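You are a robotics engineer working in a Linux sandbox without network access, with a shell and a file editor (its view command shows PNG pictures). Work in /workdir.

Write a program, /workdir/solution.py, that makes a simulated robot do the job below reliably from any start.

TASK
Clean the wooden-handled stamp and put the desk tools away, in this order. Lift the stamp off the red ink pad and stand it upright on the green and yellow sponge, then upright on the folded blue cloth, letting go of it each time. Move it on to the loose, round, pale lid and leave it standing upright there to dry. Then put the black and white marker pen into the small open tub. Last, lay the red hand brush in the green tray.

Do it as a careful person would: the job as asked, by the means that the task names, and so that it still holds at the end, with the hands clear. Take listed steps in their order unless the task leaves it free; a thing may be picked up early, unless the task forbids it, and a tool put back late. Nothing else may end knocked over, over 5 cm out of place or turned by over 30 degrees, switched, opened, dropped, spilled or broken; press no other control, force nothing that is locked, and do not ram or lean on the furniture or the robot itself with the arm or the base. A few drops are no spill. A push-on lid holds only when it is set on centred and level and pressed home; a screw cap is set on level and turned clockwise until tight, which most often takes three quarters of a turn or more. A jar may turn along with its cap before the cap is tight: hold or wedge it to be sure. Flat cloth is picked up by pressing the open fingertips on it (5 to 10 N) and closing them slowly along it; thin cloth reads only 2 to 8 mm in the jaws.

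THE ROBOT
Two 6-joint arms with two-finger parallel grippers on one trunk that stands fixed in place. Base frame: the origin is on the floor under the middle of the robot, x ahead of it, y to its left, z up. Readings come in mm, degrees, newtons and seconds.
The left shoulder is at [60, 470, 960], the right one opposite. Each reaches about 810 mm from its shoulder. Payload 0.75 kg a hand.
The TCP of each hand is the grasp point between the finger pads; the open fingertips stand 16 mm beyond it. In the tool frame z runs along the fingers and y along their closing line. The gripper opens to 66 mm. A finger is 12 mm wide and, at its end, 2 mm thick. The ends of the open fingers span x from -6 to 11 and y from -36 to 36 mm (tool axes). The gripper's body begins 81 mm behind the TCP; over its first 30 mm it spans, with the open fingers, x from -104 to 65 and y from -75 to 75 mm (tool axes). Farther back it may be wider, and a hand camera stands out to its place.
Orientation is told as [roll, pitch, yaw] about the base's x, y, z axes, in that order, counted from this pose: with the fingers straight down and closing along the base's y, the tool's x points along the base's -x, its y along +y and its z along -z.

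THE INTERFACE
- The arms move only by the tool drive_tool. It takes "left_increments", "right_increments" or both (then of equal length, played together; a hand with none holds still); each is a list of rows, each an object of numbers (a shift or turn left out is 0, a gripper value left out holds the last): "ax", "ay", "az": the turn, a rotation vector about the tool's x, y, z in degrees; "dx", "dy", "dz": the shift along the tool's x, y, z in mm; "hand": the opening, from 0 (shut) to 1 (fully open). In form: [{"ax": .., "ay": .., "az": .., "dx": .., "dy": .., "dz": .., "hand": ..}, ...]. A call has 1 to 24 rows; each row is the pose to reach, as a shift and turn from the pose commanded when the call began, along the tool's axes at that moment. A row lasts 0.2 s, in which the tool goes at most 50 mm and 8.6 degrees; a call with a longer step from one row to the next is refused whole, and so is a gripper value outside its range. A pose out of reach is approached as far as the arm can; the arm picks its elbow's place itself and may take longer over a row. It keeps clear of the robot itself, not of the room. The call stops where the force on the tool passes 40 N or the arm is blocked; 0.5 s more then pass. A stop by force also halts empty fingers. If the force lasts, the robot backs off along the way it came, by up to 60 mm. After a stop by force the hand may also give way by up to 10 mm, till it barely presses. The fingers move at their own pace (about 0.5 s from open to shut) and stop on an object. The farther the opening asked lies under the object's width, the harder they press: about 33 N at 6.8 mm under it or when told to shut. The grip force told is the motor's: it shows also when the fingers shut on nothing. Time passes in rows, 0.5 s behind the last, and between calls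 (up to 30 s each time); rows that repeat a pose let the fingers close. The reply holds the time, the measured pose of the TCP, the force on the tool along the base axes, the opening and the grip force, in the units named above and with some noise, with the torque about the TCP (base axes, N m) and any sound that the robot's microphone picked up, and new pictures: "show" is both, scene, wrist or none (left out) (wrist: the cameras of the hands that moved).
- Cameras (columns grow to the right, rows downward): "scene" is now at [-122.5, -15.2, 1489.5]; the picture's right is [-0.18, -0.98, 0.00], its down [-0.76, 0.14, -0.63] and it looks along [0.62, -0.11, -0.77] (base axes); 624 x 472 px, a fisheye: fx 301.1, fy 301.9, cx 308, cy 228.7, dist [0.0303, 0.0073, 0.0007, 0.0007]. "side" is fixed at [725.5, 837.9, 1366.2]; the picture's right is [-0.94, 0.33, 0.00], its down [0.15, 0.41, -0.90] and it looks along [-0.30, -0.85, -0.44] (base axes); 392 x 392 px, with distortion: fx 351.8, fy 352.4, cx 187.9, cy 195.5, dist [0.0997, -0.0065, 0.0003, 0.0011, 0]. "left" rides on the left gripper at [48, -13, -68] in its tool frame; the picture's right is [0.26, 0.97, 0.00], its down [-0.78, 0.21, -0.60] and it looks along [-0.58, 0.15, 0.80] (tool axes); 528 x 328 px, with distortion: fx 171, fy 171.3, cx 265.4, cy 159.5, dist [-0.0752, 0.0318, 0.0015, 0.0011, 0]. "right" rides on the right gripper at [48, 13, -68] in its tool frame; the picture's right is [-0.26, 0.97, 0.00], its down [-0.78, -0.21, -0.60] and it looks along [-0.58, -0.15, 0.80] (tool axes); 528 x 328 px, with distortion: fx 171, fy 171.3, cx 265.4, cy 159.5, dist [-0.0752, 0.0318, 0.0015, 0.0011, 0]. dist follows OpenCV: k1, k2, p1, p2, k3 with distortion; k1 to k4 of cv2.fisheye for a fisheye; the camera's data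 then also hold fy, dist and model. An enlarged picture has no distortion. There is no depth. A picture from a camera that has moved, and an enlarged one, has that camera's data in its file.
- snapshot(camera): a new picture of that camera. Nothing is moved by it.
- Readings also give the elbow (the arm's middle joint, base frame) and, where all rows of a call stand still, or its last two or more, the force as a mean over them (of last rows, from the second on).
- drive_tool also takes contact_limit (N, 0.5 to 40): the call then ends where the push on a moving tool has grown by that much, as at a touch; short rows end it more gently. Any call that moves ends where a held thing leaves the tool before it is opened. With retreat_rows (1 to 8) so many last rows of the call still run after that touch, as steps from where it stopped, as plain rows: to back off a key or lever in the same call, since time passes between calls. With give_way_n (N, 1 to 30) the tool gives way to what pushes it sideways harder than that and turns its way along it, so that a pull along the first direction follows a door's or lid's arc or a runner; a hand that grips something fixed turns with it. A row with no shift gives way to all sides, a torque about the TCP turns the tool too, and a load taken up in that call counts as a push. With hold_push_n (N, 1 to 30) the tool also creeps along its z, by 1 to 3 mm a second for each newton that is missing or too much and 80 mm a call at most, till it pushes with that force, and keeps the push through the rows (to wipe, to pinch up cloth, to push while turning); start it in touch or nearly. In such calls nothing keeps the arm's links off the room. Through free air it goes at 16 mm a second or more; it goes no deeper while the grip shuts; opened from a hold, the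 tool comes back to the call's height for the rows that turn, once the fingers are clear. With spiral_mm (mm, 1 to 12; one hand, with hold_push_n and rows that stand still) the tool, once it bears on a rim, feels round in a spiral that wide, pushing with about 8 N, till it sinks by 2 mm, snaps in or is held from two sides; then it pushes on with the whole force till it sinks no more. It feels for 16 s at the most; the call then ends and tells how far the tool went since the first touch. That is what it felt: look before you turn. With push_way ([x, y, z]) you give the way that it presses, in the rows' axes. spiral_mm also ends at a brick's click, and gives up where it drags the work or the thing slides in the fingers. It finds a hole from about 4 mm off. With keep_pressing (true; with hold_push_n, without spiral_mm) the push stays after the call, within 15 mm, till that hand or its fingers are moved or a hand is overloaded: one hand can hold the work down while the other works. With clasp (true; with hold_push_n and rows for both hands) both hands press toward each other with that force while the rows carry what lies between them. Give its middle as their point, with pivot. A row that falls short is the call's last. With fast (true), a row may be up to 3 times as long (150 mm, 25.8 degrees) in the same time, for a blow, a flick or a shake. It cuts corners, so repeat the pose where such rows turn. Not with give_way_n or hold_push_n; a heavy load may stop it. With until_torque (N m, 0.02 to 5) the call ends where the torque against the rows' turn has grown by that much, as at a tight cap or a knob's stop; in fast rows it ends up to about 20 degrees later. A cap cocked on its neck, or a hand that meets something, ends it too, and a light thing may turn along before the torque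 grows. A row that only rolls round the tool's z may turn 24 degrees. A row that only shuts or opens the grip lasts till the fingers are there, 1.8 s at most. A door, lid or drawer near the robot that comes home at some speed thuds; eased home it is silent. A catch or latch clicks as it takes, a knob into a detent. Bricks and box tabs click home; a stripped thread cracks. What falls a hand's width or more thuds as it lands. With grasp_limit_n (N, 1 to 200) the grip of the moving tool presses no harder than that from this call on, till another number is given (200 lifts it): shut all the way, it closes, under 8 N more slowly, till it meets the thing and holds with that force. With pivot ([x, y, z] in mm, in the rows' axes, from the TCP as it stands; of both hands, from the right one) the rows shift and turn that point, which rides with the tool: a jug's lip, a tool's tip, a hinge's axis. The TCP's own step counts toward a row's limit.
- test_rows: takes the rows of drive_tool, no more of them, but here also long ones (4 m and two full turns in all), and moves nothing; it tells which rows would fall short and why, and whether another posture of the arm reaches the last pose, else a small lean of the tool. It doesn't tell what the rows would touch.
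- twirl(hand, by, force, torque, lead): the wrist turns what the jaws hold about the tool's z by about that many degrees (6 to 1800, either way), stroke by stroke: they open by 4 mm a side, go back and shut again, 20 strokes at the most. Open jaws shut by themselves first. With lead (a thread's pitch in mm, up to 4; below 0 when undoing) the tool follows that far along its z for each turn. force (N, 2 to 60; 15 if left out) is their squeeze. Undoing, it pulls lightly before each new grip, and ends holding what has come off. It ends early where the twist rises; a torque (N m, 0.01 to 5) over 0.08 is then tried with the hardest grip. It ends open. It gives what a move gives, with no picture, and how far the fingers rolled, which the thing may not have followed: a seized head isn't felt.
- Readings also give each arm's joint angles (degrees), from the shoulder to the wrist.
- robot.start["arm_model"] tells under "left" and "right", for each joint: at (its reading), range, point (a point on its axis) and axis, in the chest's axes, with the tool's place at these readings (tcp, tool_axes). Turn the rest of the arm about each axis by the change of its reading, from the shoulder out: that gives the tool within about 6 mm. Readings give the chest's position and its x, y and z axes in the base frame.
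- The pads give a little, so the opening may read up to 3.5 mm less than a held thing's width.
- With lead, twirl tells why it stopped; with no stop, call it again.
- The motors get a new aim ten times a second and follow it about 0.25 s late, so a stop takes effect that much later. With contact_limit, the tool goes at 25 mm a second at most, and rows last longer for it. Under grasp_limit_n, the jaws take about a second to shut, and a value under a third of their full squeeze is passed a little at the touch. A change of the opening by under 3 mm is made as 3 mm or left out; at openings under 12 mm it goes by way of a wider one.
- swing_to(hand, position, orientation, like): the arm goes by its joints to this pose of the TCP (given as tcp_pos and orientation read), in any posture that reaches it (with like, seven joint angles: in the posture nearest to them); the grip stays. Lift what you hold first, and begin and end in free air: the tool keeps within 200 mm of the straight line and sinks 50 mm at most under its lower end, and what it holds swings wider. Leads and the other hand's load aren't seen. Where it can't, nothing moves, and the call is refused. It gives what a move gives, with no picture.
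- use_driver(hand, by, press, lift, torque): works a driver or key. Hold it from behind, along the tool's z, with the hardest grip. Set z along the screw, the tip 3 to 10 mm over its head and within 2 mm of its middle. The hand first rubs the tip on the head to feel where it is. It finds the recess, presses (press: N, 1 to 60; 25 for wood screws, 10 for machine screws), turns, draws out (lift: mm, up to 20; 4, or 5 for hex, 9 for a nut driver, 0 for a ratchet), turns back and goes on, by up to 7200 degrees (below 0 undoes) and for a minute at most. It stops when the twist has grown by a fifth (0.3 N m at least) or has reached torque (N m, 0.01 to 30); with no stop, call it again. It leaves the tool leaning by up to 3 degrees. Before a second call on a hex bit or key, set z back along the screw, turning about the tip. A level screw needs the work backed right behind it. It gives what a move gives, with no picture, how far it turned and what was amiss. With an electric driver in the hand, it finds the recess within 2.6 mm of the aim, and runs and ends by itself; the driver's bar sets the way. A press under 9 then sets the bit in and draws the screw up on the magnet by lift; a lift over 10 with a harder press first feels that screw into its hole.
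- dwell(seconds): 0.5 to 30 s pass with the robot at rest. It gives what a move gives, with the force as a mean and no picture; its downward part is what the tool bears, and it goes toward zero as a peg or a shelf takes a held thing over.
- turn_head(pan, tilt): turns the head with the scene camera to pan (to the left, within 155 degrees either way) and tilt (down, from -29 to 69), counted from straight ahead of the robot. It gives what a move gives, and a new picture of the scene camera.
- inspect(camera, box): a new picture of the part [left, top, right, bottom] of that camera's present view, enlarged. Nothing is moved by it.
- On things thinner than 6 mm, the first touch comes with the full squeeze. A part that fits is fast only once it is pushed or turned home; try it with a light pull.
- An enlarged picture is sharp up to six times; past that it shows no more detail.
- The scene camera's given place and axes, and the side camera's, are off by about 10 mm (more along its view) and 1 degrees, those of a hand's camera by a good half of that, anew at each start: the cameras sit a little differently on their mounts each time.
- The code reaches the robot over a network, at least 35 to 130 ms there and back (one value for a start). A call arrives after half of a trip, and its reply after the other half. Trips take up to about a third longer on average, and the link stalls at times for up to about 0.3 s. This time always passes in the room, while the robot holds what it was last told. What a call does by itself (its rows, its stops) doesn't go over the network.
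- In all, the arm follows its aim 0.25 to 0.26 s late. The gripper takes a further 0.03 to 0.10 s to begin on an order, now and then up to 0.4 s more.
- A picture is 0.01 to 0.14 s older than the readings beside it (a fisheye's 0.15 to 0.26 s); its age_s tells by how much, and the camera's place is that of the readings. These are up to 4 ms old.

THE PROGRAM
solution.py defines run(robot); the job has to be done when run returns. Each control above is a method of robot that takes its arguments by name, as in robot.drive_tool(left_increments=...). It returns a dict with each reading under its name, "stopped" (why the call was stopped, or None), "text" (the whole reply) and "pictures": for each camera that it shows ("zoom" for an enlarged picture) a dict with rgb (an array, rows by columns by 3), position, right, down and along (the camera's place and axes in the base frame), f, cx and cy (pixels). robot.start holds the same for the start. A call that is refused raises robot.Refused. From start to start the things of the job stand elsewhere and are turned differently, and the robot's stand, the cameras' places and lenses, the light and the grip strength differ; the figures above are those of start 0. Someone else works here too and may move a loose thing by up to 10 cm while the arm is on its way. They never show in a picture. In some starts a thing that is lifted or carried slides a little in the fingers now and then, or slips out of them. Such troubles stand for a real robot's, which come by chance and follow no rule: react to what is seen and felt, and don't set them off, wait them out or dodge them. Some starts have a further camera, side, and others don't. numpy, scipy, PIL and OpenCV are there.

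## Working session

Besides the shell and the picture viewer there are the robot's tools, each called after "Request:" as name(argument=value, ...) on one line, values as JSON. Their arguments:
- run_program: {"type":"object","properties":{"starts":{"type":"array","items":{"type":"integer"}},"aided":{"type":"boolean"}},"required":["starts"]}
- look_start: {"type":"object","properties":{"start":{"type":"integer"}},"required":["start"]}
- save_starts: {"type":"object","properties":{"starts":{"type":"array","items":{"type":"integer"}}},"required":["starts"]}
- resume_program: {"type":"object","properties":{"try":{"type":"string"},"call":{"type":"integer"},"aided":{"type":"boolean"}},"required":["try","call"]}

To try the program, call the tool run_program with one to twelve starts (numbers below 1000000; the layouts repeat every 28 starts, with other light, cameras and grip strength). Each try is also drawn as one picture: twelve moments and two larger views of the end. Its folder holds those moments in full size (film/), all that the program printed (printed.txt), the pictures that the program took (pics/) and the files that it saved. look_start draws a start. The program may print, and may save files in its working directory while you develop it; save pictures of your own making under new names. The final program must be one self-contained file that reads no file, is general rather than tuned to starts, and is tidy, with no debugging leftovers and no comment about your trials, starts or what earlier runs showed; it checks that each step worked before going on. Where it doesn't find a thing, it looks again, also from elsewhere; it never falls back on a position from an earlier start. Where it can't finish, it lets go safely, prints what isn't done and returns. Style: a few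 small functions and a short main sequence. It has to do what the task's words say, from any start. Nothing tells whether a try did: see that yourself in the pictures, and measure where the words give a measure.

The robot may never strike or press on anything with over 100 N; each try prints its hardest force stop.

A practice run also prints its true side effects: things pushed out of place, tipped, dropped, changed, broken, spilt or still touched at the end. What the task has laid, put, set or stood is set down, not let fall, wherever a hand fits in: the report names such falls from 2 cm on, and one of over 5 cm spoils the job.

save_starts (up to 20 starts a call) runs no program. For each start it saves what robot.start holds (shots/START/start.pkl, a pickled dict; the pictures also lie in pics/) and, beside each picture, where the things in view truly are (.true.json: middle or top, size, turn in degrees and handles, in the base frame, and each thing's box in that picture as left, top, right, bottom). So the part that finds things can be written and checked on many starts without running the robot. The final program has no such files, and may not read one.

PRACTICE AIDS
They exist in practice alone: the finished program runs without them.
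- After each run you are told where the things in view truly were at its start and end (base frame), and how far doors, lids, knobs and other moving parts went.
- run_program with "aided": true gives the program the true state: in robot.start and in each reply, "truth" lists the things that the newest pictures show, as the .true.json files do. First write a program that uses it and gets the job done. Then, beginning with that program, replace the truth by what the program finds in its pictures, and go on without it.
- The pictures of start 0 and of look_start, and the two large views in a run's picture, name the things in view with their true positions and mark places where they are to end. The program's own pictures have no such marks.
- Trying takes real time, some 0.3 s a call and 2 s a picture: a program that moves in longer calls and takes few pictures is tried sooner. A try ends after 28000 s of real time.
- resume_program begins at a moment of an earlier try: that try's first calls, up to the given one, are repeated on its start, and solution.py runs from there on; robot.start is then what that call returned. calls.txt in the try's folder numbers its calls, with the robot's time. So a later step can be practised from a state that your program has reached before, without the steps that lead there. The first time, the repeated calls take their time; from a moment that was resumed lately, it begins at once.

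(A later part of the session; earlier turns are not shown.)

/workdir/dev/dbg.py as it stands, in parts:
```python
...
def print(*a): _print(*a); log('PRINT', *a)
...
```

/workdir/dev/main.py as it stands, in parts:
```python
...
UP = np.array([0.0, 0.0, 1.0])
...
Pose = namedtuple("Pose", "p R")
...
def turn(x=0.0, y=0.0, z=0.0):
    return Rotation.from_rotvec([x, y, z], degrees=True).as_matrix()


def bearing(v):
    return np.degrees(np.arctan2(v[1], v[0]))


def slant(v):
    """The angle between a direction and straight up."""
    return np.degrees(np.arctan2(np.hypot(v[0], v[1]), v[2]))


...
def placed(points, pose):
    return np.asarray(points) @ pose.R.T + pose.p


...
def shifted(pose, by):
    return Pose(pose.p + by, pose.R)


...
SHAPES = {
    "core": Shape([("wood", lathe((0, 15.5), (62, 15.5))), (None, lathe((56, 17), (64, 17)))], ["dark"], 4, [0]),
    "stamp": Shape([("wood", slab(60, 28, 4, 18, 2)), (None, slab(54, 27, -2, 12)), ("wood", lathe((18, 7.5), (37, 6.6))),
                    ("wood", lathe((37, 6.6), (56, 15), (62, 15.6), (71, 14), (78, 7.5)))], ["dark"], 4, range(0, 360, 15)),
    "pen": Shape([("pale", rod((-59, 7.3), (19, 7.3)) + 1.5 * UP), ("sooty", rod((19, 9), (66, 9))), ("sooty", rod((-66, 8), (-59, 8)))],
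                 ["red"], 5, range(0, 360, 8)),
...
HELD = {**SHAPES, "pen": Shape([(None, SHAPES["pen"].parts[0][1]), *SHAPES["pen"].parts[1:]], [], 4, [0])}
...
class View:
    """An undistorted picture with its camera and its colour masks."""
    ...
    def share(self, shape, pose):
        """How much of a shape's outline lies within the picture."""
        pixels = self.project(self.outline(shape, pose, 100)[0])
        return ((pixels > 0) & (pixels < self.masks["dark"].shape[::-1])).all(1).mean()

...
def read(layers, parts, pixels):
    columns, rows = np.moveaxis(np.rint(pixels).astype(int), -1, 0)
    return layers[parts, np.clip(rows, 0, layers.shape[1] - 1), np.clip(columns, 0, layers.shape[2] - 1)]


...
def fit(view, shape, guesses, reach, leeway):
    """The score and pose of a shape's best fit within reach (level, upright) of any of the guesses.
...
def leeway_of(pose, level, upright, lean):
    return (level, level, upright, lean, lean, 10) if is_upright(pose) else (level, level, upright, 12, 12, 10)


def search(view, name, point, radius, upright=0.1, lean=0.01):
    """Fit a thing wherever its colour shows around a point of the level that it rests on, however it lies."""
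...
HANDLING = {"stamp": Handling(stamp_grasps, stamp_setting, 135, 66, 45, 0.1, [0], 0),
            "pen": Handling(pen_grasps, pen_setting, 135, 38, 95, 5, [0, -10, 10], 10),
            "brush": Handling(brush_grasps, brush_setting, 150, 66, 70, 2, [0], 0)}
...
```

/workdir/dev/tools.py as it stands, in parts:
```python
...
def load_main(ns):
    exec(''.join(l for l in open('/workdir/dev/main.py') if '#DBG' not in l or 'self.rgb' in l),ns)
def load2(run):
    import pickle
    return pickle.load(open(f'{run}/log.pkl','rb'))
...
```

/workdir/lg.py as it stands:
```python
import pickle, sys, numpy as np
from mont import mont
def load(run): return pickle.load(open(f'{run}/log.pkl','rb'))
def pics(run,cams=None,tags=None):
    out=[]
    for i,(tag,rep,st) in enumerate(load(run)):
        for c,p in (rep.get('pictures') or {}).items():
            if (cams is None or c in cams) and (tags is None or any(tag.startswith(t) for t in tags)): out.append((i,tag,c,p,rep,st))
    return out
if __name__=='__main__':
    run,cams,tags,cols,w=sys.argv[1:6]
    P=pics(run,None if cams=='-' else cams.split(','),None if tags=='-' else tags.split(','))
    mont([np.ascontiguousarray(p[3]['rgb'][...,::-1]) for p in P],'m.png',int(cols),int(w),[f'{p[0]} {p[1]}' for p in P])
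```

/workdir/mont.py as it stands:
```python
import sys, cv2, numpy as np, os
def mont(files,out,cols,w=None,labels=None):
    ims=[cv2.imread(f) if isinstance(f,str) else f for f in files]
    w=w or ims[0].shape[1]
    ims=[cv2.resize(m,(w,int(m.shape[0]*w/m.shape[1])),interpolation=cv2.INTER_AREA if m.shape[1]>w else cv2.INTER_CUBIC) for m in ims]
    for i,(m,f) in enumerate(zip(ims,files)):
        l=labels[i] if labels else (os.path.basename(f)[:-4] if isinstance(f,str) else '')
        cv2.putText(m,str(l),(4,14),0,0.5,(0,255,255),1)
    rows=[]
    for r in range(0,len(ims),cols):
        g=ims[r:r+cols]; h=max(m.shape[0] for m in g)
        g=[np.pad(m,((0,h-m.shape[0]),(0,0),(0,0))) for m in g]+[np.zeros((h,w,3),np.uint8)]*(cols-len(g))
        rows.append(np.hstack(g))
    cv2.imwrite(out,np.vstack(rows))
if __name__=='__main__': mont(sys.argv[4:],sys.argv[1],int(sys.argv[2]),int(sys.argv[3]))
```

View /workdir/m1.png

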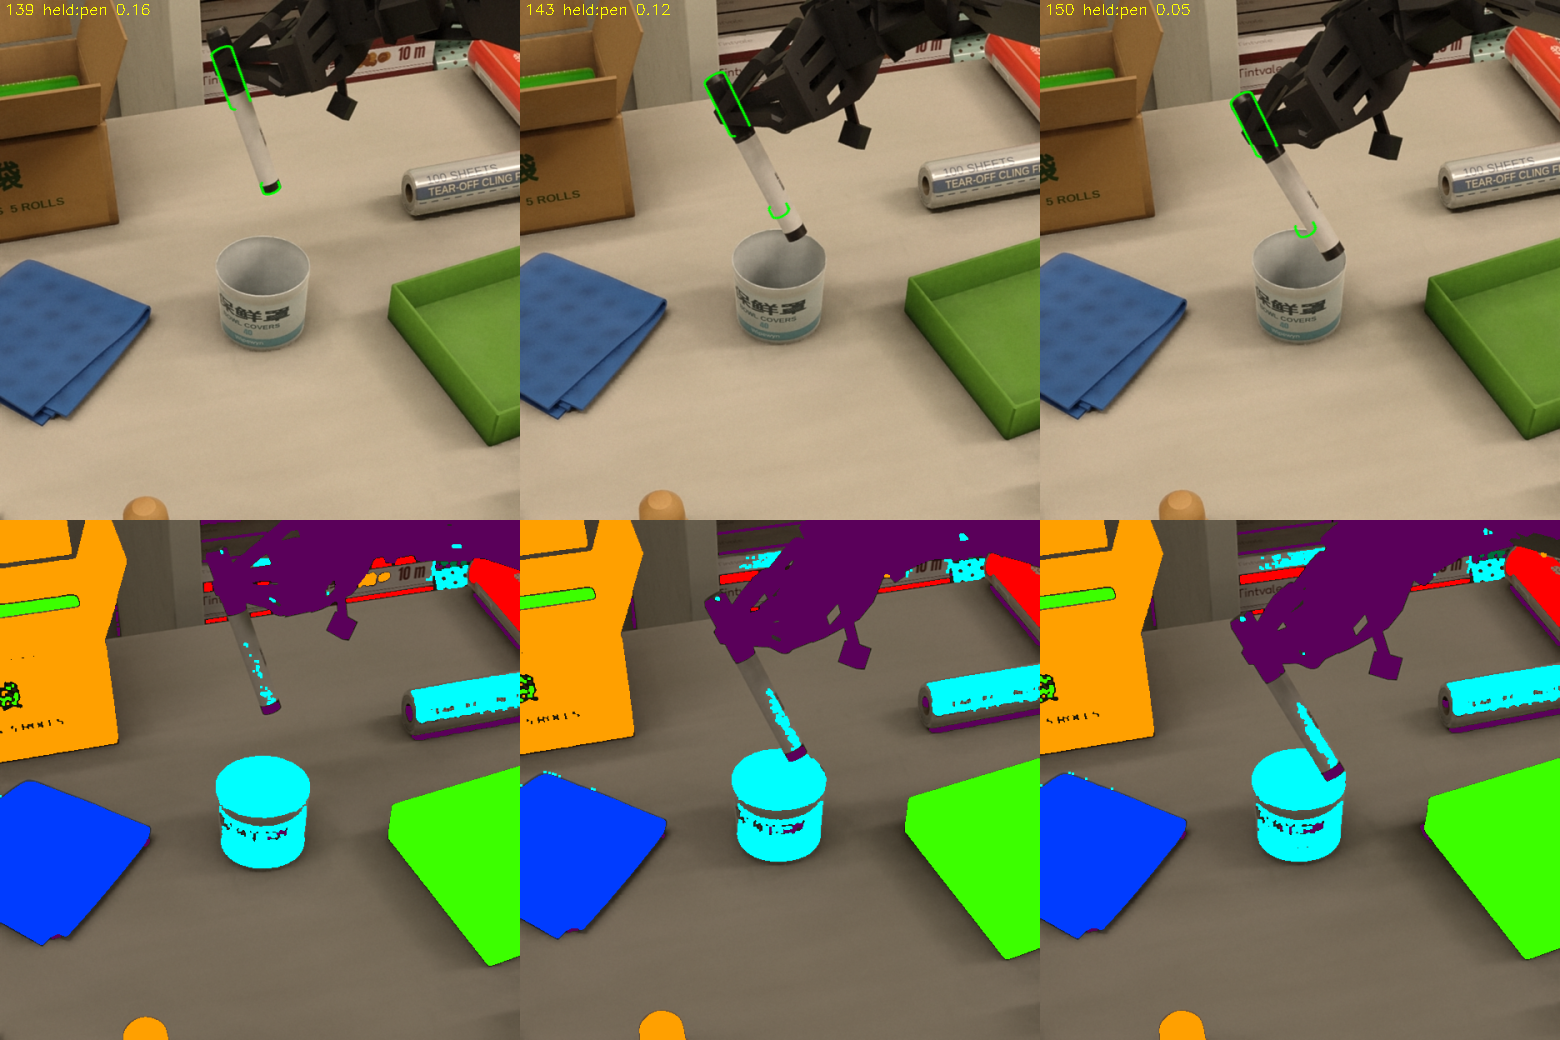

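View /workdir/m2.png

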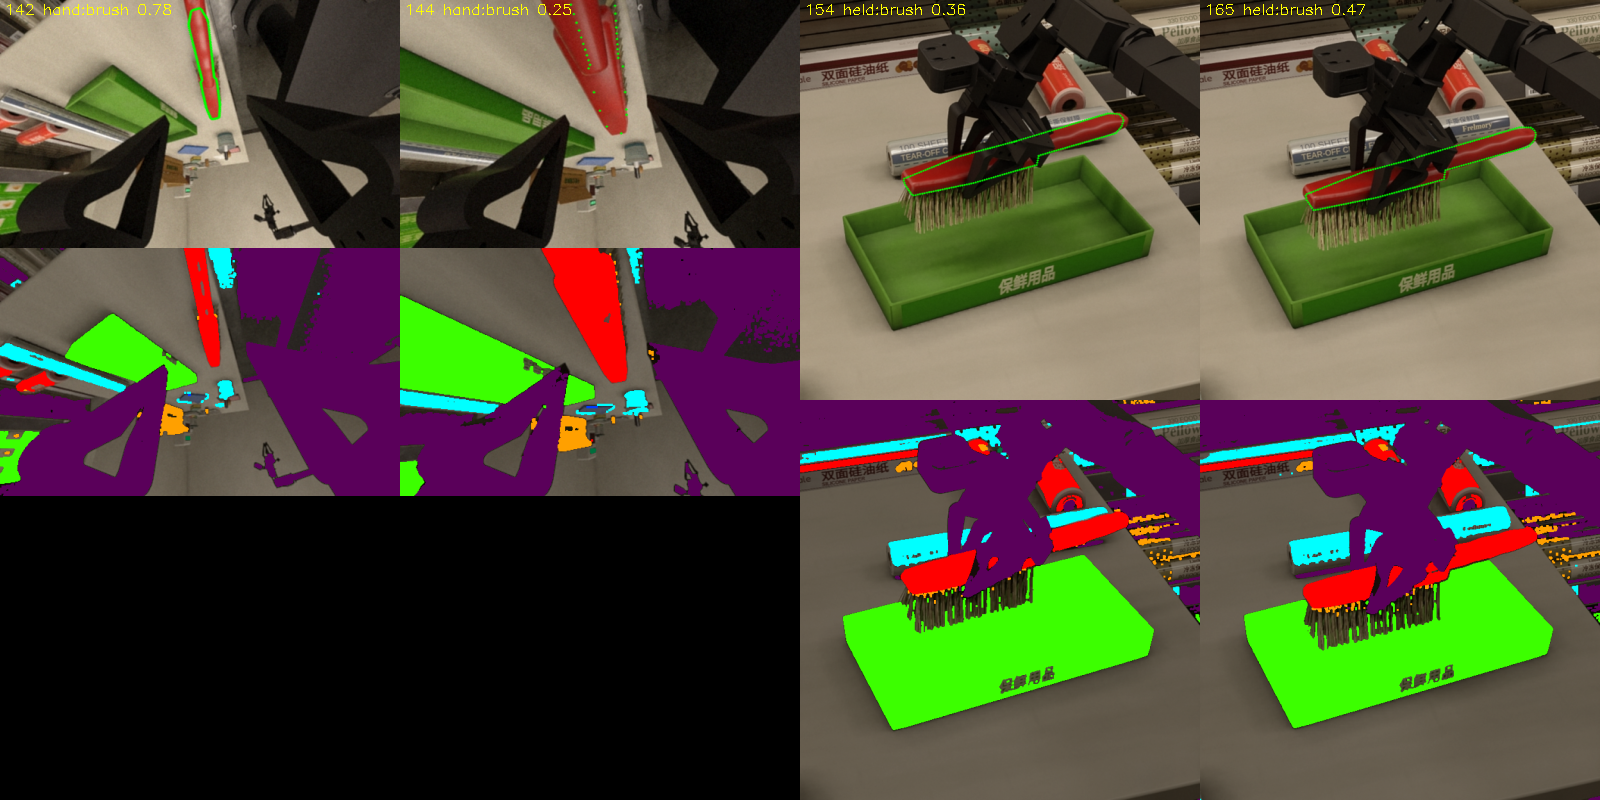

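```bash
cd /workdir && cat dev/stats.py; cat dev/tools.py; ls runs | sed 's/_start.*//' | uniq -c | tr '\n' ' '; for r in $(ls runs | sed 's/_start.*//' | uniq); do n=$(grep -l 'truth hover pen' runs/${r}_*/dbg.txt 2>/dev/null | wc -l); echo -n "$r:$n "; done; df -h /workdir | tail -1
```

```text
import sys,glob,re,collections
S=collections.defaultdict(list)
for pat in sys.argv[1:]:
  for f in sorted(glob.glob(f'/workdir/runs/{pat}*/dbg.txt')):
    r=f.split('/')[-2]; prev=None
    for l in open(f):
        m=re.match(r'\s+fit#(\d+) (.+?) (-?\d\.\d\d) ',l)
        if m: S[m[2]].append((float(m[3]),r.replace('_start',':'),int(m[1])))
        m=re.match(r'\s+dz (\S+)',l)
        if m: S['-|dz|'].append((-abs(float(m[1])),r.replace('_start',':'),float(m[1])))
for k,v in S.items():
    if k=='tips': continue
    if k=='pen in tub': print('  pen in tub, not there:',sorted([x for x in v if x[0]<0.5])[-3:]); v=[x for x in v if x[0]>=0.5]
    v.sort(); print(k,len(v),'med',v[len(v)//2][0],' '.join(f'{a}@{b}#{c}' for a,b,c in v[:7]))
import sys; sys.path.insert(0,'/workdir'); sys.path.insert(0,'/workdir/dev')
import numpy as np, cv2
from base import project as dproject
from lg import pics, load
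from mont import mont
def pinhole(p,box=None,size=None):
    """imitate inspect from a raw picture"""
    if 'model' not in p: return p
    H,W=p['rgb'].shape[:2]; size=size or W
    box=box or [100,0,428,328]
    K=np.array([[p['f'],0,p['cx']],[0,p['fy'],p['cy']],[0,0,1]])
    c=np.array([[box[0],(box[1]+box[3])/2],[box[2],(box[1]+box[3])/2],[(box[0]+box[2])/2,box[1]],[(box[0]+box[2])/2,box[3]]],float)[:,None]
    n=(cv2.fisheye.undistortPoints(c,K,p['dist']) if p['model']=='fisheye' else cv2.undistortPoints(c,K,p['dist']))[:,0]
    lo,hi=n.min(0),n.max(0); f=size/(hi-lo).max(); cx,cy=size/2-f*(lo+hi)/2
    u,v=np.meshgrid(np.arange(size),np.arange(size))
    P=p['position']+1000*(((u-cx)/f)[...,None]*p['right']+((v-cy)/f)[...,None]*p['down']+p['along'])
    m=dproject(p,P.reshape(-1,3)).reshape(size,size,2).astype(np.float32)
    return dict(rgb=cv2.remap(p['rgb'],m[...,0],m[...,1],cv2.INTER_LINEAR,borderMode=cv2.BORDER_REPLICATE),position=p['position'],right=p['right'],down=p['down'],along=p['along'],f=f,cx=cx,cy=cy)
COL=dict(wood=(255,160,0),red=(255,0,0),moss=(0,110,60),green=(60,255,0),blue=(0,60,255),pale=(0,255,255),dark=(90,0,90),white=(255,255,255))
def paint(v):
    im=(v.rgb*0.6).astype(np.uint8)
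    for k,m in v.masks.items():
        if k in COL: im[m>0]=COL[k]
    return np.ascontiguousarray(im[...,::-1])
NAMES={'stamp':'rubber stamp','sponge':'sponge','cloth':'folded cleaning cloth','lid':'lid','tub':'small bowl cover tub','pen':'marker pen','brush':'hand brush','tray':'display tray'}
def true_pose(T,n,ns):
    t=T[NAMES[n]]; c=np.array(t.get('centre',t.get('top')),float)
    if n=='sponge': q=np.array(t['corners']); e=[q[1]-q[0],q[2]-q[1]]; yaw=ns['bearing'](max(e,key=lambda v:np.hypot(*v[:2])))
    else: yaw=t['yaw']
    if n=='brush': yaw+=180
    z=t['foot_top_z'][0] if n in('stamp','brush') else 860
    return ns['Pose'](np.array([c[0],c[1],z]),ns['turn'](z=yaw))
def overlay(v,items,up=1):
    im=np.ascontiguousarray(v.rgb[...,::-1]); im=cv2.resize(im,None,fx=up,fy=up,interpolation=cv2.INTER_CUBIC)
    for shape,pose,col in items:
        if pose is None: continue
        for q in v.project(v.outline(shape,pose,250)[0]): cv2.circle(im,tuple(np.round(np.clip((q+.5)*up-.5,-2e4,2e4)*8).astype(int).tolist()),8,col,-1,cv2.LINE_AA,3)
    return im
def replay(run):
    T={}
    for i,(tag,rep,st) in enumerate(load(run)):
        for t in rep.get('truth',[]) or []:
            n='small bowl cover tub' if t['name']=='tub' else t['name']
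            if 'centre' in t or n not in T or 'centre' not in T[n]: T[n]=t
        yield i,tag,rep,st,T
def load_main(ns):
    exec(''.join(l for l in open('/workdir/dev/main.py') if '#DBG' not in l or 'self.rgb' in l),ns)
def load2(run):
    import pickle
    return pickle.load(open(f'{run}/log.pkl','rb'))
def crop(im,c,w):
    c=np.clip(np.array(c).astype(int),0,np.array(im.shape[1::-1])); im=np.pad(im,((w,w),(w,w),(0,0))); return im[c[1]:c[1]+2*w,c[0]:c[0]+2*w].copy()
      1 003       1 004       1 005       1 006       6 007       6 008       2 009       1 010       1 011       3 012       6 013      10 014       6 015       8 016       6 017       8 018      10 019       9 020       6 021       6 022      10 023       1 024       1 025       1 026       1 027       1 028       1 029       1 030       1 031       1 032      12 033 003:0 004:0 005:0 006:0 007:0 008:0 009:2 010:0 011:0 012:2 013:6 014:9 015:0 016:0 017:0 018:8 019:9 020:9 021:6 022:6 023:0 024:1 025:0 026:0 027:0 028:0 029:0 030:0 031:0 032:0 033:12 /dev/vda        252G   11G   71G  13% /
```

```bash
cd /workdir && cat > dev/penstat.py <<'E'
import sys,glob,re,os; sys.path.insert(0,'/workdir/dev'); os.chdir('/workdir')
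from tools import *
load_main(globals()); np.set_printoptions(suppress=True,precision=0,linewidth=200)
import pickle
out=[]
for pat in sys.argv[1:]:
  for d in sorted(glob.glob(f'runs/{pat}_*')):
    if not os.path.exists(d+'/dbg.txt'): continue
    lines=open(d+'/dbg.txt').read().splitlines()
    try: L,F=load2(d)
    except Exception: continue
    first=True
    for k,l in enumerate(lines):
        if l.startswith('=='): first=True
        m=re.match(r'\s+fit#(\d+) held:pen (\S+) \(.*?\) \[(.*?)\] \[(.*?)\] (\(.*\))',l)
        if not m: continue
        i=int(m[1]); off=np.array(m[3].split(),float); rv=np.array(m[4].split(),float); tp=eval(m[5])
        mt=re.match(r'\s+fit#\d+ tub (\S+) (\(.*?\)) (\(.*\))',lines[k-1])
        if not mt: continue
        f=[x for x in F if x[1]==i and x[0]=='held:pen'][0]
        seen=Pose(*f[5]); exp=Pose(seen.p-off,turn(*rv).T@seen.R)
        pic=L[i][1]['pictures']['zoom']
        out.append(dict(run=d[5:],i=i,first=first,score=float(m[2]),seen=tuple(seen),exp=tuple(exp),pic=pic,pen=tp,tub=eval(mt[2]),tubtrue=eval(mt[3]),tubscore=float(mt[1])))
        first=False
pickle.dump(out,open('dev/pen.pkl','wb')); print(len(out))
E
python3 dev/penstat.py 013 014 018 019 020 021 022 033 && cat > dev/penstat2.py <<'E'
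import sys,glob,re,os; sys.path.insert(0,'/workdir/dev'); os.chdir('/workdir')
from tools import *
load_main(globals()); np.set_printoptions(suppress=True,precision=0,linewidth=200)
import pickle
D=pickle.load(open('dev/pen.pkl','rb'))
def tail(p):
    ends=placed([(64,0,9),(-64,0,9)],p); return ends[ends[:,2].argmin()]
def truetail(t,ref):
    c,yaw,tilt=t; a=np.array([np.cos(np.radians(yaw))*np.cos(np.radians(tilt)),np.sin(np.radians(yaw))*np.cos(np.radians(tilt)),0])
    up=ref.R[:,0]*np.sign(ref.R[2,0]); a*=np.sign(a@up); a[2]=np.sin(np.radians(tilt)); return np.array(c)-64*a
if __name__=='__main__':
  E=[]
  for d in D:
    if not d['first']: continue
    seen,exp=Pose(*d['seen']),Pose(*d['exp']); tt=truetail(d['pen'],exp); bias=np.r_[(np.array(d['tub'][0])-d['tubtrue'][0])[:2],0]
    r=turn(z=bearing(tt-d['pic']['position'])).T
    eo,es=r@(tail(exp)-bias-tt),r@(tail(seen)-bias-tt)
    print(d['run'][:3],d['run'][9:],'%.2f'%d['score'],'open',eo,'seen',es,'bias',r@bias,'tilt',d['pen'][2],round(90-min(slant(exp.R[:,0]),slant(-exp.R[:,0]))))
    E.append(np.r_[eo,es])
  E=np.array(E); print(np.median(E,0),E.std(0))
E
python3 dev/penstat2.py | sed -E 's/ +/ /g; s/\.//g'
```

```text
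132
013 0 038 open [10 9 0] seen [ 3 4 -2] bias [-18 -11 0] tilt 68 62
013 10 043 open [ 20 -10 10] seen [-10 1 9] bias [ -6 -16 0] tilt 63 62
013 12 051 open [ 7 9 -2] seen [ 1 0 -2] bias [-19 -6 0] tilt 65 63
013 3 011 open [-25 2 -9] seen [ 25 4 -11] bias [ 12 -18 0] tilt 71 62
013 7 083 open [ 26 -28 -5] seen [ 7 -12 4] bias [14 -3 0] tilt 70 62
013 8 051 open [ -7 7 -13] seen [ 9 1 -11] bias [ 4 -5 0] tilt 61 62
014 0 046 open [ 6 -14 6] seen [ -3 -14 7] bias [-19 -11 0] tilt 88 75
014 11 043 open [ 6 5 -4] seen [ 2 1 -5] bias [-9 -3 0] tilt 63 62
014 14 053 open [ 1 3 -9] seen [ 6 1 -7] bias [-10 -10 0] tilt 62 62
014 16 043 open [3 2 3] seen [-4 1 4] bias [13 12 0] tilt 63 63
014 17 048 open [ -5 12 -14] seen [ 11 3 -14] bias [-13 4 0] tilt 61 62
014 18 084 open [ -2 -3 -11] seen [ 13 0 -10] bias [9 9 0] tilt 63 62
014 19 049 open [ 1 1 -1] seen [ 0 -5 1] bias [-0 -8 0] tilt 65 62
014 36 046 open [ -9 10 -14] seen [ 12 -1 -14] bias [-11 -12 0] tilt 62 63
014 4 081 open [ 4 -4 -8] seen [10 0 -7] bias [-10 14 0] tilt 62 62
018 1 044 open [ 19 -13 -0] seen [ 0 2 -1] bias [-18 -4 0] tilt 63 62
018 13 049 open [-9 -1 -7] seen [ 5 1 -5] bias [ 2 -2 0] tilt 62 62
018 15 076 open [ 3 -11 4] seen [-3 0 4] bias [36 9 0] tilt 63 62
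018 2 049 open [-4 15 -5] seen [ 6 1 -6] bias [-18 -21 0] tilt 65 62
018 20 043 open [-14 -1 -7] seen [ 6 1 -8] bias [-12 -12 0] tilt 68 63
018 5 051 open [ 3 4 -8] seen [ 5 -1 -9] bias [-15 21 0] tilt 61 62
018 6 041 open [-4 -3 -7] seen [ 3 -0 -6] bias [12 0 0] tilt 61 62
018 9 052 open [-14 -7 -3] seen [ 3 1 -6] bias [-12 11 0] tilt 68 62
019 50 040 open [ 1 -6 -6] seen [ 3 -0 -6] bias [11 10 0] tilt 63 62
019 51 082 open [ -4 -34 -8] seen [ 18 2 -14] bias [ -7 -18 0] tilt 78 62
019 52 078 open [ 4 -1 -1] seen [2 0 1] bias [ 0 -8 0] tilt 63 63
019 53 045 open [ 5 1 -7] seen [ 3 1 -5] bias [ 9 -16 0] tilt 62 62
019 54 051 open [ 3 -8 -12] seen [ 7 0 -11] bias [6 4 0] tilt 61 62
019 55 078 open [ -3 8 -15] seen [ 16 -1 -13] bias [ 1 -2 0] tilt 62 63
019 57 045 open [15 -7 -3] seen [ 1 0 -4] bias [-25 -4 0] tilt 63 63
019 69 042 open [-5 1 -5] seen [ 3 1 -4] bias [-13 -18 0] tilt 63 63
019 70 014 open [-3 -4 -8] seen [28 6 -9] bias [ 0 16 0] tilt 62 63
020 49 060 open [-18 -16 -22] seen [ 28 -0 -20] bias [2 3 0] tilt 61 62
020 51 082 open [ -3 -13 -14] seen [ 18 1 -13] bias [ -6 -18 0] tilt 66 62
020 55 078 open [ -4 7 -15] seen [ 14 -2 -13] bias [ 1 -1 0] tilt 61 62
020 56 045 open [ 2 -12 4] seen [ 0 -16 5] bias [-12 -20 0] tilt 92 75
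020 59 -024 open [-26 3 -12] seen [ 11 -22 -11] bias [ 14 -25 0] tilt 70 62
020 61 044 open [-11 -5 -7] seen [ 5 -1 -7] bias [21 -5 0] tilt 66 62
020 64 032 open [-10 6 -11] seen [ 10 0 -10] bias [-5 3 0] tilt 61 62
020 74 079 open [ 8 -1 -6] seen [12 -0 -8] bias [-23 4 0] tilt 63 62
020 80 080 open [ 3 5 -7] seen [11 -0 -7] bias [-22 -13 0] tilt 63 63
021 33 046 open [ 1 5 -9] seen [ 6 1 -8] bias [1 3 0] tilt 61 62
021 35 080 open [ 45 -23 -19] seen [ 14 -2 -10] bias [4 8 0] tilt 55 63
021 37 044 open [-25 -18 -1] seen [ 4 3 -3] bias [10 -4 0] tilt 73 62
021 49 046 open [-4 -5 -3] seen [-4 -1 2] bias [1 4 0] tilt 62 62
021 59 021 open [-23 5 -13] seen [ 20 1 -15] bias [ 13 -25 0] tilt 66 62
021 70 050 open [-4 -6 -7] seen [ 2 -2 -0] bias [ 0 16 0] tilt 62 62
022 37 046 open [-25 -15 -4] seen [ 6 3 -7] bias [11 -3 0] tilt 70 63
022 44 046 open [ 0 2 -0] seen [-5 -0 5] bias [-5 15 0] tilt 63 62
022 45 044 open [ -6 12 -10] seen [ 9 2 -10] bias [-27 -9 0] tilt 62 62
022 46 081 open [ -1 3 -18] seen [ 18 1 -14] bias [-7 3 0] tilt 63 62
022 47 078 open [ 6 -5 0] seen [ 2 -0 1] bias [12 -6 0] tilt 62 62
022 59 019 open [-24 6 -13] seen [ 21 -0 -14] bias [ 13 -25 0] tilt 68 62
033 196 040 open [14 6 1] seen [ 2 1 -3] bias [-18 6 0] tilt 61 62
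033 197 045 open [ 9 -10 -2] seen [ 0 1 -2] bias [23 4 0] tilt 63 62
033 198 083 open [ -2 0 -12] seen [ 15 -1 -11] bias [-3 5 0] tilt 63 62
033 199 016 open [-26 -1 -14] seen [ 38 3 -19] bias [33 0 0] tilt 66 63
033 199 051 open [-239 8 -12] seen [-238 11 -18] bias [302 -10 0] tilt 63 62
033 200 080 open [ 9 -3 -8] seen [ 8 1 -6] bias [-5 -9 0] tilt 62 62
033 202 038 open [ 1 -5 -6] seen [ 4 1 -1] bias [-12 -3 0] tilt 62 62
033 204 047 open [ -8 4 -11] seen [ 3 0 -5] bias [0 0 0] tilt 62 62
033 206 044 open [ 19 -16 14] seen [-14 0 12] bias [ -9 -12 0] tilt 63 62
033 207 045 open [ 0 9 -6] seen [ 2 -0 -6] bias [-8 -1 0] tilt 63 62
033 208 082 open [-1 9 -7] seen [ 6 -0 -2] bias [ 5 -8 0] tilt 59 62
033 209 049 open [-4 -2 -6] seen [ 3 -1 -5] bias [-17 2 0] tilt 63 62
033 213 048 open [-16 11 -8] seen [ 2 -1 -2] bias [ 8 -2 0] tilt 61 63
[-2 -1 -7 5 0 -6] [32 10 7 31 5 7]
```

```bash
cd /workdir && cat > dev/penstat3.py <<'E'
from penstat2 import *
import time
R=[]
for d in D:
    if not d['first'] or d['tubscore']<0.2 or d['run']=='013_start7' or d['pen'][2]>80: continue
    exp=Pose(*d['exp']); exp=shifted(exp,6*UP); v=View(d['pic'])
    tt=truetail(d['pen'],exp); bias=np.r_[(np.array(d['tub'][0])-d['tubtrue'][0])[:2],0]
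    top=placed([(43,0,16),(-43,0,16)],exp); top=top[top[:,2].argmax()]
    axis=exp.R[:,1]
    G=[Pose(top+turn(*s*axis)@(exp.p-top),turn(*s*axis)@exp.R) for s in (0,-10,10)]
    res={}
    for key,reach,lz in (('fix',(48,0),0.1),('free',(48,16),10),('free2',(48,24),15)):
        t=time.time(); s,p=fit(v,HELD['pen'],G,reach,(20,20,lz,5,5,5)); res[key]=(s,tuple(p),time.time()-t)
    R.append(dict(run=d['run'],exp=tuple(exp),tt=tt,bias=bias,eye=v.eye,res=res))
pickle.dump(R,open('dev/pen3.pkl','wb'))
E
cd dev && python3 penstat3.py && cat > penstat4.py <<'E'
from penstat2 import *
R=pickle.load(open('dev/pen3.pkl','rb'))
def blend(p,e,eye,sl,sz):
    ray=(p-eye); w=ray/np.array([sl,sl,sz])**2; return p-ray*(w@(p-e))/(w@ray)
for key in ('fix','free','free2'):
    S=np.array([r['res'][key][0] for r in R]); print(key,'scores',np.round(np.sort(S)[:6]*100),'t %.2f'%np.mean([r['res'][key][2] for r in R]))
    for sz in (None,0.1,4,6,8,11,15):
        E=[]
        for r in R:
            p=tail(Pose(*r['res'][key][1])); e=tail(Pose(*r['exp']))
            if sz: p=blend(p,e,r['eye'],15,sz)
            E.append(turn(z=bearing(r['tt']-r['eye'])).T@(p-r['bias']-r['tt']))
        E=np.array(E); print('  ',sz,'mean',E.mean(0),'sd',np.round(E.std(0)*10),'min',E.min(0),'max',E.max(0),R[abs(E[:,0]).argmax()]['run'])
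E
python3 penstat4.py
```

```text
fix scores [15. 18. 30. 34. 35. 38.] t 0.03
   None mean [ 0.  0. -0.] sd [80. 14. 64.] min [-20.  -4. -13.] max [29.  4. 18.] 033_start199
   0.1 mean [ 1.  0. -1.] sd [80. 14. 64.] min [-21.  -5. -16.] max [23.  4. 20.] 020_start49
   4 mean [ 1.  0. -1.] sd [70. 14. 56.] min [-18.  -5. -15.] max [21.  4. 17.] 021_start35
   6 mean [ 0.  0. -0.] sd [63. 14. 50.] min [-15.  -5. -17.] max [24.  4. 14.] 021_start35
   8 mean [-0.  0. -0.] sd [60. 14. 46.] min [-12.  -5. -20.] max [27.  4. 11.] 021_start35
   11 mean [-1.  0.  0.] sd [63. 14. 48.] min [-15.  -5. -23.] max [31.  4. 12.] 021_start35
   15 mean [-1.  0.  0.] sd [74. 14. 58.] min [-18.  -5. -26.] max [35.  4. 14.] 021_start35
free scores [21. 31. 35. 36. 37. 40.] t 0.06
   None mean [-0.  0. -0.] sd [113.  14.  99.] min [-18.  -4. -26.] max [28.  4. 16.] 020_start74
   0.1 mean [ 1.  0. -1.] sd [81. 14. 64.] min [-21.  -4. -16.] max [23.  5. 20.] 020_start49
   4 mean [ 1.  0. -1.] sd [70. 14. 56.] min [-18.  -4. -15.] max [20.  5. 17.] 021_start35
   6 mean [ 0.  0. -0.] sd [63. 14. 50.] min [-15.  -4. -17.] max [23.  5. 14.] 021_start35
   8 mean [-0.  0. -0.] sd [59. 14. 47.] min [-12.  -4. -20.] max [26.  5. 11.] 021_start35
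   11 mean [-1.  0.  0.] sd [62. 14. 49.] min [-15.  -5. -23.] max [30.  4. 12.] 021_start35
   15 mean [-1.  0.  0.] sd [73. 14. 59.] min [-18.  -5. -27.] max [34.  4. 14.] 021_start35
free2 scores [32. 34. 35. 36. 38. 40.] t 0.07
   None mean [ 1.  0. -2.] sd [144.  15. 126.] min [-33.  -4. -32.] max [30.  4. 25.] 020_start59
   0.1 mean [ 1.  0. -1.] sd [81. 14. 64.] min [-21.  -5. -16.] max [23.  5. 20.] 020_start49
   4 mean [ 0.  0. -1.] sd [71. 14. 56.] min [-18.  -5. -15.] max [20.  4. 17.] 021_start35
   6 mean [ 0.  0. -0.] sd [63. 14. 50.] min [-15.  -5. -17.] max [23.  4. 14.] 021_start35
   8 mean [-0.  0. -0.] sd [59. 14. 47.] min [-12.  -5. -20.] max [26.  4. 11.] 021_start35
   11 mean [-1.  0.  0.] sd [62. 14. 49.] min [-15.  -5. -23.] max [30.  4. 12.] 021_start35
   15 mean [-1.  0.  0.] sd [73. 14. 59.] min [-18.  -5. -27.] max [34.  4. 14.] 021_start35
```

```bash
cd /workdir && cat > dev/heldstat.py <<'E'
import sys,glob,re,os; sys.path.insert(0,'/workdir/dev'); os.chdir('/workdir')
from tools import *
load_main(globals()); np.set_printoptions(suppress=True,precision=0,linewidth=200)
import pickle
out=[]
MID={'stamp':(0,0,39),'brush':(6,0,39)}
for pat in sys.argv[1:]:
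  for d in sorted(glob.glob(f'runs/{pat}_*')):
    if not os.path.exists(d+'/dbg.txt'): continue
    lines=open(d+'/dbg.txt').read().splitlines()
    try: L,F=load2(d)
    except Exception: continue
    first=True
    for k,l in enumerate(lines):
        if l.startswith('=='): first=True
        m=re.match(r'\s+fit#(\d+) held:(stamp|brush) (\S+) \(.*?\) \[(.*?)\] \[(.*?)\] (\(.*\))',l)
        if not m or not first: continue
        first=False
        i=int(m[1]); name=m[2]; off=np.array(m[4].split(),float); rv=np.array(m[5].split(),float); tp=eval(m[6])
        mt=re.match(r'\s+fit#\d+ (\w+) (\S+) (\(.*?\)) (\(.*\))',lines[k-1])
        if not mt or float(mt[2])<0.25: continue
        f=[x for x in F if x[1]==i and x[0]=='held:'+name][0]
        seen=Pose(*f[5]); exp=Pose(seen.p-off,turn(*rv).T@seen.R)
        v=View(L[i][1]['pictures']['zoom']); sl=HANDLING[name].slack; res={}
        for key,reach,lz in (('fix',(48,0),0.1),('free',(48,16),10)):
            s,p=fit(v,HELD[name],[exp],reach,(20,20,lz,sl,sl,5)); res[key]=(s,placed(MID[name],p))
        out.append(dict(run=d[5:],i=i,name=name,target=mt[1],exp=placed(MID[name],exp),res=res,eye=v.eye,tt=np.array(tp[0],float),bias=np.r_[(np.array(eval(mt[3])[0])-eval(mt[4])[0])[:2],0]))
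pickle.dump(out,open('dev/held.pkl','wb')); print(len(out))
E
python3 dev/heldstat.py 018 019 020 021 022 033; cat > dev/heldstat2.py <<'E'
import sys,glob,re,os; sys.path.insert(0,'/workdir/dev'); os.chdir('/workdir')
from tools import *
load_main(globals()); np.set_printoptions(suppress=True,precision=0,linewidth=200)
import pickle
A=pickle.load(open('dev/held.pkl','rb'))
def blend(p,e,eye,sl,sz):
    ray=(p-eye); w=ray/np.array([sl,sl,sz])**2; return p-ray*(w@(p-e))/(w@ray)
for name in ('stamp','brush'):
 R=[r for r in A if r['name']==name]
 E=np.array([turn(z=bearing(r['tt']-r['eye'])).T@(r['exp']-r['bias']-r['tt']) for r in R]); print(name,len(R),'open',E.mean(0),E.std(0),E.min(0),E.max(0))
 for key in ('fix','free'):
    S=np.array([r['res'][key][0] for r in R]); print(key,'scores',np.round(np.sort(S)[:6]*100))
    for sz in (None,0.1,4,7,11):
        E=[]
        for r in R:
            p=r['res'][key][1]
            if sz: p=blend(p,r['exp'],r['eye'],15,sz)
            E.append(turn(z=bearing(r['tt']-r['eye'])).T@(p-r['bias']-r['tt']))
        E=np.array(E); print('  ',sz,'mean',E.mean(0),'sd',np.round(E.std(0)*10),'min',E.min(0),'max',E.max(0),R[abs(E[:,0]).argmax()]['run'])
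E
python3 dev/heldstat2.py
```

```text
206
stamp 154 open [ 2. -0.  0.] [8. 5. 2.] [-18. -22.  -5.] [38. 16. 11.]
fix scores [ 7.  9. 12. 12. 13. 13.]
   None mean [2. 0. 0.] sd [44. 26. 22.] min [-12. -11.  -5.] max [15.  9. 11.] 020_start64
   0.1 mean [2. 0. 0.] sd [44. 26. 22.] min [-12. -11.  -5.] max [15.  9. 11.] 020_start64
   4 mean [2. 0. 0.] sd [41. 26. 19.] min [-10. -11.  -6.] max [15.  9. 10.] 020_start64
   7 mean [2. 0. 0.] sd [39. 26. 19.] min [ -7. -11.  -6.] max [15.  9.  8.] 020_start64
   11 mean [2. 0. 0.] sd [43. 26. 25.] min [ -7. -11.  -9.] max [22.  9. 10.] 033_start196
free scores [-1.  7. 11. 12. 12. 15.]
   None mean [1. 0. 1.] sd [108.  26. 100.] min [-18. -11. -23.] max [42.  8. 23.] 033_start196
   0.1 mean [2. 0. 0.] sd [48. 26. 22.] min [-12. -11.  -5.] max [25.  9. 11.] 021_start37
   4 mean [2. 0. 0.] sd [44. 26. 20.] min [-10. -11.  -6.] max [21.  9. 10.] 021_start37
   7 mean [2. 0. 0.] sd [41. 26. 20.] min [ -7. -11.  -6.] max [15.  9. 11.] 020_start64
   11 mean [2. 0. 0.] sd [43. 26. 27.] min [ -7. -11.  -9.] max [22.  9. 16.] 033_start196
brush 52 open [-3.  0.  0.] [7. 7. 2.] [-19. -30. -11.] [39.  9.  4.]
fix scores [36. 40. 40. 41. 44. 47.]
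   None mean [-6.  0. -0.] sd [67. 29. 23.] min [-19. -10. -11.] max [9. 9. 4.] 018_start2
   0.1 mean [-6.  0.  0.] sd [67. 29. 23.] min [-20. -10. -11.] max [9. 9. 4.] 018_start2
   4 mean [-6.  0. -0.] sd [57. 29. 21.] min [-18. -10.  -9.] max [7. 9. 3.] 018_start2
   7 mean [-5.  0. -1.] sd [47. 29. 24.] min [-15. -10. -11.] max [6. 9. 3.] 018_start2
   11 mean [-5.  0. -1.] sd [45. 29. 35.] min [-13. -10. -19.] max [13.  9.  5.] 018_start9
free scores [39. 41. 42. 42. 45. 46.]
   None mean [-8.  1.  1.] sd [150.  28. 120.] min [-35.  -4. -26.] max [21. 10. 23.] 019_start51
   0.1 mean [-7.  1.  0.] sd [66. 29. 23.] min [-22.  -4. -11.] max [10. 11.  4.] 018_start5
   4 mean [-7.  1. -0.] sd [56. 29. 21.] min [-19.  -4.  -9.] max [ 6. 10.  3.] 018_start5
   7 mean [-6.  1. -1.] sd [45. 29. 24.] min [-15.  -4. -12.] max [ 5. 10.  2.] 018_start5
   11 mean [-5.  1. -1.] sd [42. 29. 35.] min [-12.  -4. -21.] max [11. 10.  3.] 019_start57
```

```bash
cd /workdir && for r in runs/018_* runs/019_* runs/020_* runs/021_* runs/022_* runs/033_*; do python3 - $r <<'E'
import sys,re
L=open(sys.argv[1]+'/dbg.txt').read().splitlines(); s=''
on=False
for k,l in enumerate(L):
    if l.startswith('== brush'): on=True
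    if not on: continue
    m=re.match(r'\s+fit#(\d+) hand:brush (\S+) \(\[(.*?)\].*?\) \[(.*?)\]',l)
    if m: s+=' | %s z%s d(%s)'%(m[2],m[3].split()[-1],','.join(str(round(float(x))) for x in m[4].split()))
    if 'truth grasped brush' in l:
        g=re.search(r'\[\s*(-?\d+)\s+(-?\d+)\s+(\d+)\]',L[k-2]); s+=' tcpz '+g[3]
    m=re.match(r'\s+dz (\S+)',l)
    if m: s+=' dz '+m[1]
print(sys.argv[1][5:].replace('_start',':'),s)
E
done
```

```text
018:1  | 0.98 z841 d(28,2,-19) | 0.85 z845 d(-2,15,2) tcpz 913 dz -1.3 dz -0.6
018:13  | 0.97 z855 d(0,-2,-5) | 0.99 z854 d(2,0,-2) tcpz 920 dz 1.0 dz -0.6
018:15  | 0.82 z849 d(-30,-5,-12) | 0.71 z853 d(-2,-10,2) tcpz 918 dz 0.1
018:2  | 0.86 z844 d(33,-18,-16) | 0.45 z850 d(-5,-17,5) tcpz 915 dz 1.7
018:20  | 0.96 z852 d(13,-20,-8) | 0.98 z850 d(-1,3,-1) tcpz 916 dz -1.7
018:5  | 0.84 z851 d(8,-43,-9) | 0.47 z855 d(-3,-13,2) tcpz 921 dz -1.2
018:6  | 0.56 z855 d(-11,5,-5) | 0.40 z857 d(-1,-7,1) tcpz 923 dz 0.3
018:9  | 0.92 z862 d(-1,-52,2) | 0.88 z856 d(-1,-14,-6) tcpz 921 dz -1.0
019:49 
019:50  | 0.80 z854 d(-14,-22,-6) | 0.81 z851 d(-2,6,-4) tcpz 915 dz -0.5
019:51  | 0.85 z851 d(7,20,-9) | 0.72 z853 d(1,-8,0) tcpz 919 dz 3.4
019:52  | 0.98 z852 d(1,-4,-8) | 0.94 z851 d(2,2,-1) tcpz 917 dz -2.6
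019:53  | 0.97 z856 d(2,16,-4) | 0.97 z854 d(0,0,-3) tcpz 920 dz 2.6
019:54  | 0.98 z854 d(12,1,-6) | 0.97 z852 d(-2,-1,-2) tcpz 918 dz 1.9
019:55  | 0.91 z850 d(5,-12,-10) | 0.82 z852 d(3,12,1) tcpz 919 dz 0.6
019:57  | 0.90 z846 d(38,2,-14) | 0.71 z852 d(-5,7,4) tcpz 918 dz 1.0
019:69  | 0.97 z850 d(14,-1,-10) | 0.92 z850 d(1,-3,0) tcpz 916 dz -1.9
019:70  | 0.98 z847 d(-6,-12,-13) | 0.86 z852 d(3,12,3) tcpz 918 dz -0.2
020:49 
020:51  | 0.86 z851 d(6,21,-9) | 0.70 z853 d(1,-10,1) tcpz 918 dz 3.2
020:55  | 0.90 z850 d(6,-13,-10) | 0.79 z852 d(3,12,0) tcpz 918 dz 2.0
020:56  | 0.94 z866 d(16,16,6) | 0.94 z860 d(2,4,-5) tcpz 925 dz 2.4
020:59  | 0.94 z850 d(0,5,-10) | 0.87 z848 d(-3,-3,-2) tcpz 914 dz -2.1
020:61  | 0.75 z861 d(-8,8,1) | 0.65 z858 d(-2,-5,-4) tcpz 924 dz 1.1
020:64  | 0.95 z840 d(7,0,-20) | 0.68 z846 d(6,16,6) tcpz 913 dz -6.1
020:74  | 0.98 z850 d(10,-40,-10) | 0.66 z852 d(-1,-9,-1) tcpz 919 dz 1.1
020:80  | 0.97 z855 d(20,-11,-6) | 0.85 z852 d(0,3,-3) tcpz 919 dz -0.7
021:33  | 0.73 z853 d(-2,-15,-7) | 0.74 z853 d(-3,0,-1) tcpz 919 dz 9.4
021:35  | 0.99 z852 d(9,17,-8) | 0.87 z853 d(-6,14,-1) tcpz 921 dz 0.0
021:37  | 0.95 z856 d(-17,-14,-4) | 0.93 z852 d(-4,2,-4) tcpz 917 dz 4.6 | 0.89 z857 d(-16,-22,-7) | 0.81 z854 d(1,-1,-4) tcpz 920 dz 5.8 | 0.83 z867 d(-5,-19,3) | 0.73 z864 d(-1,-9,-2) tcpz 932 dz 1.8 | 0.79 z867 d(-2,-21,3) | 0.79 z862 d(2,-9,-4) tcpz 928 dz 18.8 dz 0.3
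021:49  | 0.86 z851 d(8,6,-9) | 0.68 z854 d(-5,-14,2) tcpz 920 dz -1.0
021:59  | 0.95 z852 d(0,4,-8) | 0.87 z848 d(-3,-4,-3) tcpz 914 dz 8.0 | 0.97 z855 d(4,6,-9) | 0.86 z852 d(1,-3,-3) tcpz 919 dz 23.3 dz 6.2
021:70  | 0.98 z848 d(-5,-11,-12) | 0.87 z852 d(3,11,2) tcpz 918 dz 3.4
022:37  | 0.97 z858 d(-18,-15,-2) | 0.89 z853 d(-5,1,-5) tcpz 919 dz -0.5
022:44  | 0.85 z843 d(1,8,-16) | 0.46 z851 d(-3,11,6) tcpz 917 dz -0.4
022:45  | 0.98 z854 d(23,-18,-6) | 0.96 z854 d(4,-1,-1) tcpz 922 dz 0.2
022:46  | 0.83 z848 d(-5,-26,-12) | 0.61 z852 d(-1,-9,3) tcpz 919 dz 1.0
022:47  | 0.98 z852 d(-5,23,-8) | 0.88 z852 d(2,11,-3) tcpz 919 dz -1.2
022:59  | 0.92 z851 d(3,0,-9) | 0.85 z847 d(-2,2,-4) tcpz 913 dz -1.5
033:196  | 0.90 z854 d(26,9,-6) | 0.84 z855 d(3,0,0) tcpz 922 dz -0.1
033:197  | 0.92 z842 d(-16,24,-18) | 0.66 z850 d(-2,8,6) tcpz 916 dz -0.2
033:198  | 0.89 z851 d(4,-6,-9) | 0.92 z852 d(0,-6,-1) tcpz 919 dz -0.3
033:199 
033:200  | 0.98 z847 d(16,5,-13) | 0.84 z851 d(-3,13,3) tcpz 918 dz 1.0
033:202  | 0.96 z854 d(19,-1,-6) | 0.91 z853 d(-1,-1,-2) tcpz 919 dz -0.2
033:204  | 0.78 z836 d(1,19,-24) | 0.25 z834 d(2,20,0) tcpz 901 dz -18.1 dz -21.0 dz -15.4
033:206  | 0.96 z845 d(7,35,-15) | 0.89 z838 d(3,8,-7) tcpz 904 dz -7.6
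033:207  | 0.94 z843 d(15,-2,-17) | 0.82 z852 d(1,6,7) tcpz 917 dz -1.5
033:208  | 0.98 z854 d(-1,22,-6) | 0.81 z853 d(-1,8,-3) tcpz 919 dz -1.4
033:209  | 0.97 z857 d(8,-13,-3) | 0.94 z855 d(2,1,-3) tcpz 921 dz -0.3
033:213  | 0.97 z852 d(3,5,-8) | 0.95 z852 d(4,-3,-1) tcpz 919 dz 0.0
```

```bash
cd /workdir && cat > dev/brushstat.py <<'E'
import sys,glob,re,os; sys.path.insert(0,'/workdir/dev'); os.chdir('/workdir')
from tools import *
load_main(globals()); np.set_printoptions(suppress=True,precision=0,linewidth=200)
import pickle
R=[]
for pat in sys.argv[1:]:
  for d in sorted(glob.glob(f'runs/{pat}_*')):
    lines=open(d+'/dbg.txt').read().splitlines()
    ms=[m for m in (re.match(r'\s+fit#(\d+) hand:brush (\S+) \(.*?\) \[(.*?)\] (\(.*\))',l) for l in lines) if m][:2]
    if len(ms)<2: continue
    L,F=load2(d); V=[]
    for m in ms:
        i=int(m[1]); f=[x for x in F if x[1]==i and x[0]=='hand:brush'][0]
        v=View(L[i][1]['pictures']['zoom']); v.eye=f[2]; V.append((v,Pose(*f[5]),np.array(m[3].split(),float)))
    t=eval(ms[0][4]); 
    if t[2]>20: continue
    scene=[x for x in F if x[0]=='brush' and x[1]<int(ms[0][1])][-1]; e0=Pose(*scene[5])
    row=[]
    for d1,d2,lean in ((20,6,3),(8,3,3),(7,3,3),(4,2,3),(7,6,3)):
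        e=e0; S=[]
        for (v,_,_),reach,depth in zip(V,(60,18),(d1,d2)):
            s,p=fit(v,SHAPES['brush'],[Pose(e.p,turn(z=y)@e.R) for y in (0,-8,8)],(reach,depth),leeway_of(e,15,depth,lean)); S.append(s/max(v.share(SHAPES['brush'],p),0.2))
            level=turn(z=bearing(p.R[:,0])); e=Pose(p.p+(p.R-level)@[-20,0,66],level)
        err=(placed([6,0,0],e)-np.r_[t[0][:2],860])@e.R; fwd=np.sign((e.p-V[0][0].eye)@e.R[:,0])
        row.append([err[0]*fwd,err[1],err[2],100*S[0],100*S[1]])
    R.append((d[5:],np.array(row)))
A=np.array([r for _,r in R]); print(len(A)); print('mean\n',A.mean(0)); print('sd\n',A.std(0)); print('min\n',A.min(0)); print('max\n',A.max(0))
for n,r in R:
    if abs(r[0,0]-A[:,0,0].mean())>17: print(n,r[:,:3].round().astype(int).tolist())
E
python3 dev/brushstat.py 018 019 020 021 022 033
```

```text
48
mean
 [[13. -1. -8. 91. 79.]
 [13. -1. -8. 91. 81.]
 [13. -1. -8. 90. 80.]
 [12. -1. -6. 89. 81.]
 [14. -1. -8. 90. 80.]]
sd
 [[13.  3.  4.  9. 17.]
 [11.  3.  4.  9. 14.]
 [12.  3.  4. 11. 14.]
 [11.  3.  4. 11. 15.]
 [12.  3.  4. 11. 14.]]
min
 [[-29. -10. -26.  55.  25.]
 [-33. -10. -21.  54.  38.]
 [-34. -10. -21.  53.  40.]
 [-30. -10. -19.  55.  31.]
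 [-31. -10. -22.  53.  39.]]
max
 [[46.  4. -0. 99. 98.]
 [34.  4.  0. 98. 97.]
 [38.  4.  0. 98. 98.]
 [35.  4.  1. 99. 96.]
 [38.  4. -0. 98. 97.]]
018_start2 [[38, 2, -11], [21, -2, -8], [20, -3, -5], [19, -4, -3], [21, -3, -6]]
018_start9 [[35, -8, -5], [34, -8, -4], [34, -8, -4], [35, -8, -3], [35, -8, -5]]
021_start35 [[-29, 3, -6], [-33, 3, -5], [-34, 3, -4], [-30, 4, -3], [-31, 3, -5]]
022_start44 [[32, -7, -9], [20, -6, -9], [19, -6, -8], [19, -7, -6], [21, -6, -9]]
033_start204 [[46, -10, -26], [29, -10, -19], [38, -10, -20], [26, -9, -16], [38, -10, -20]]
```

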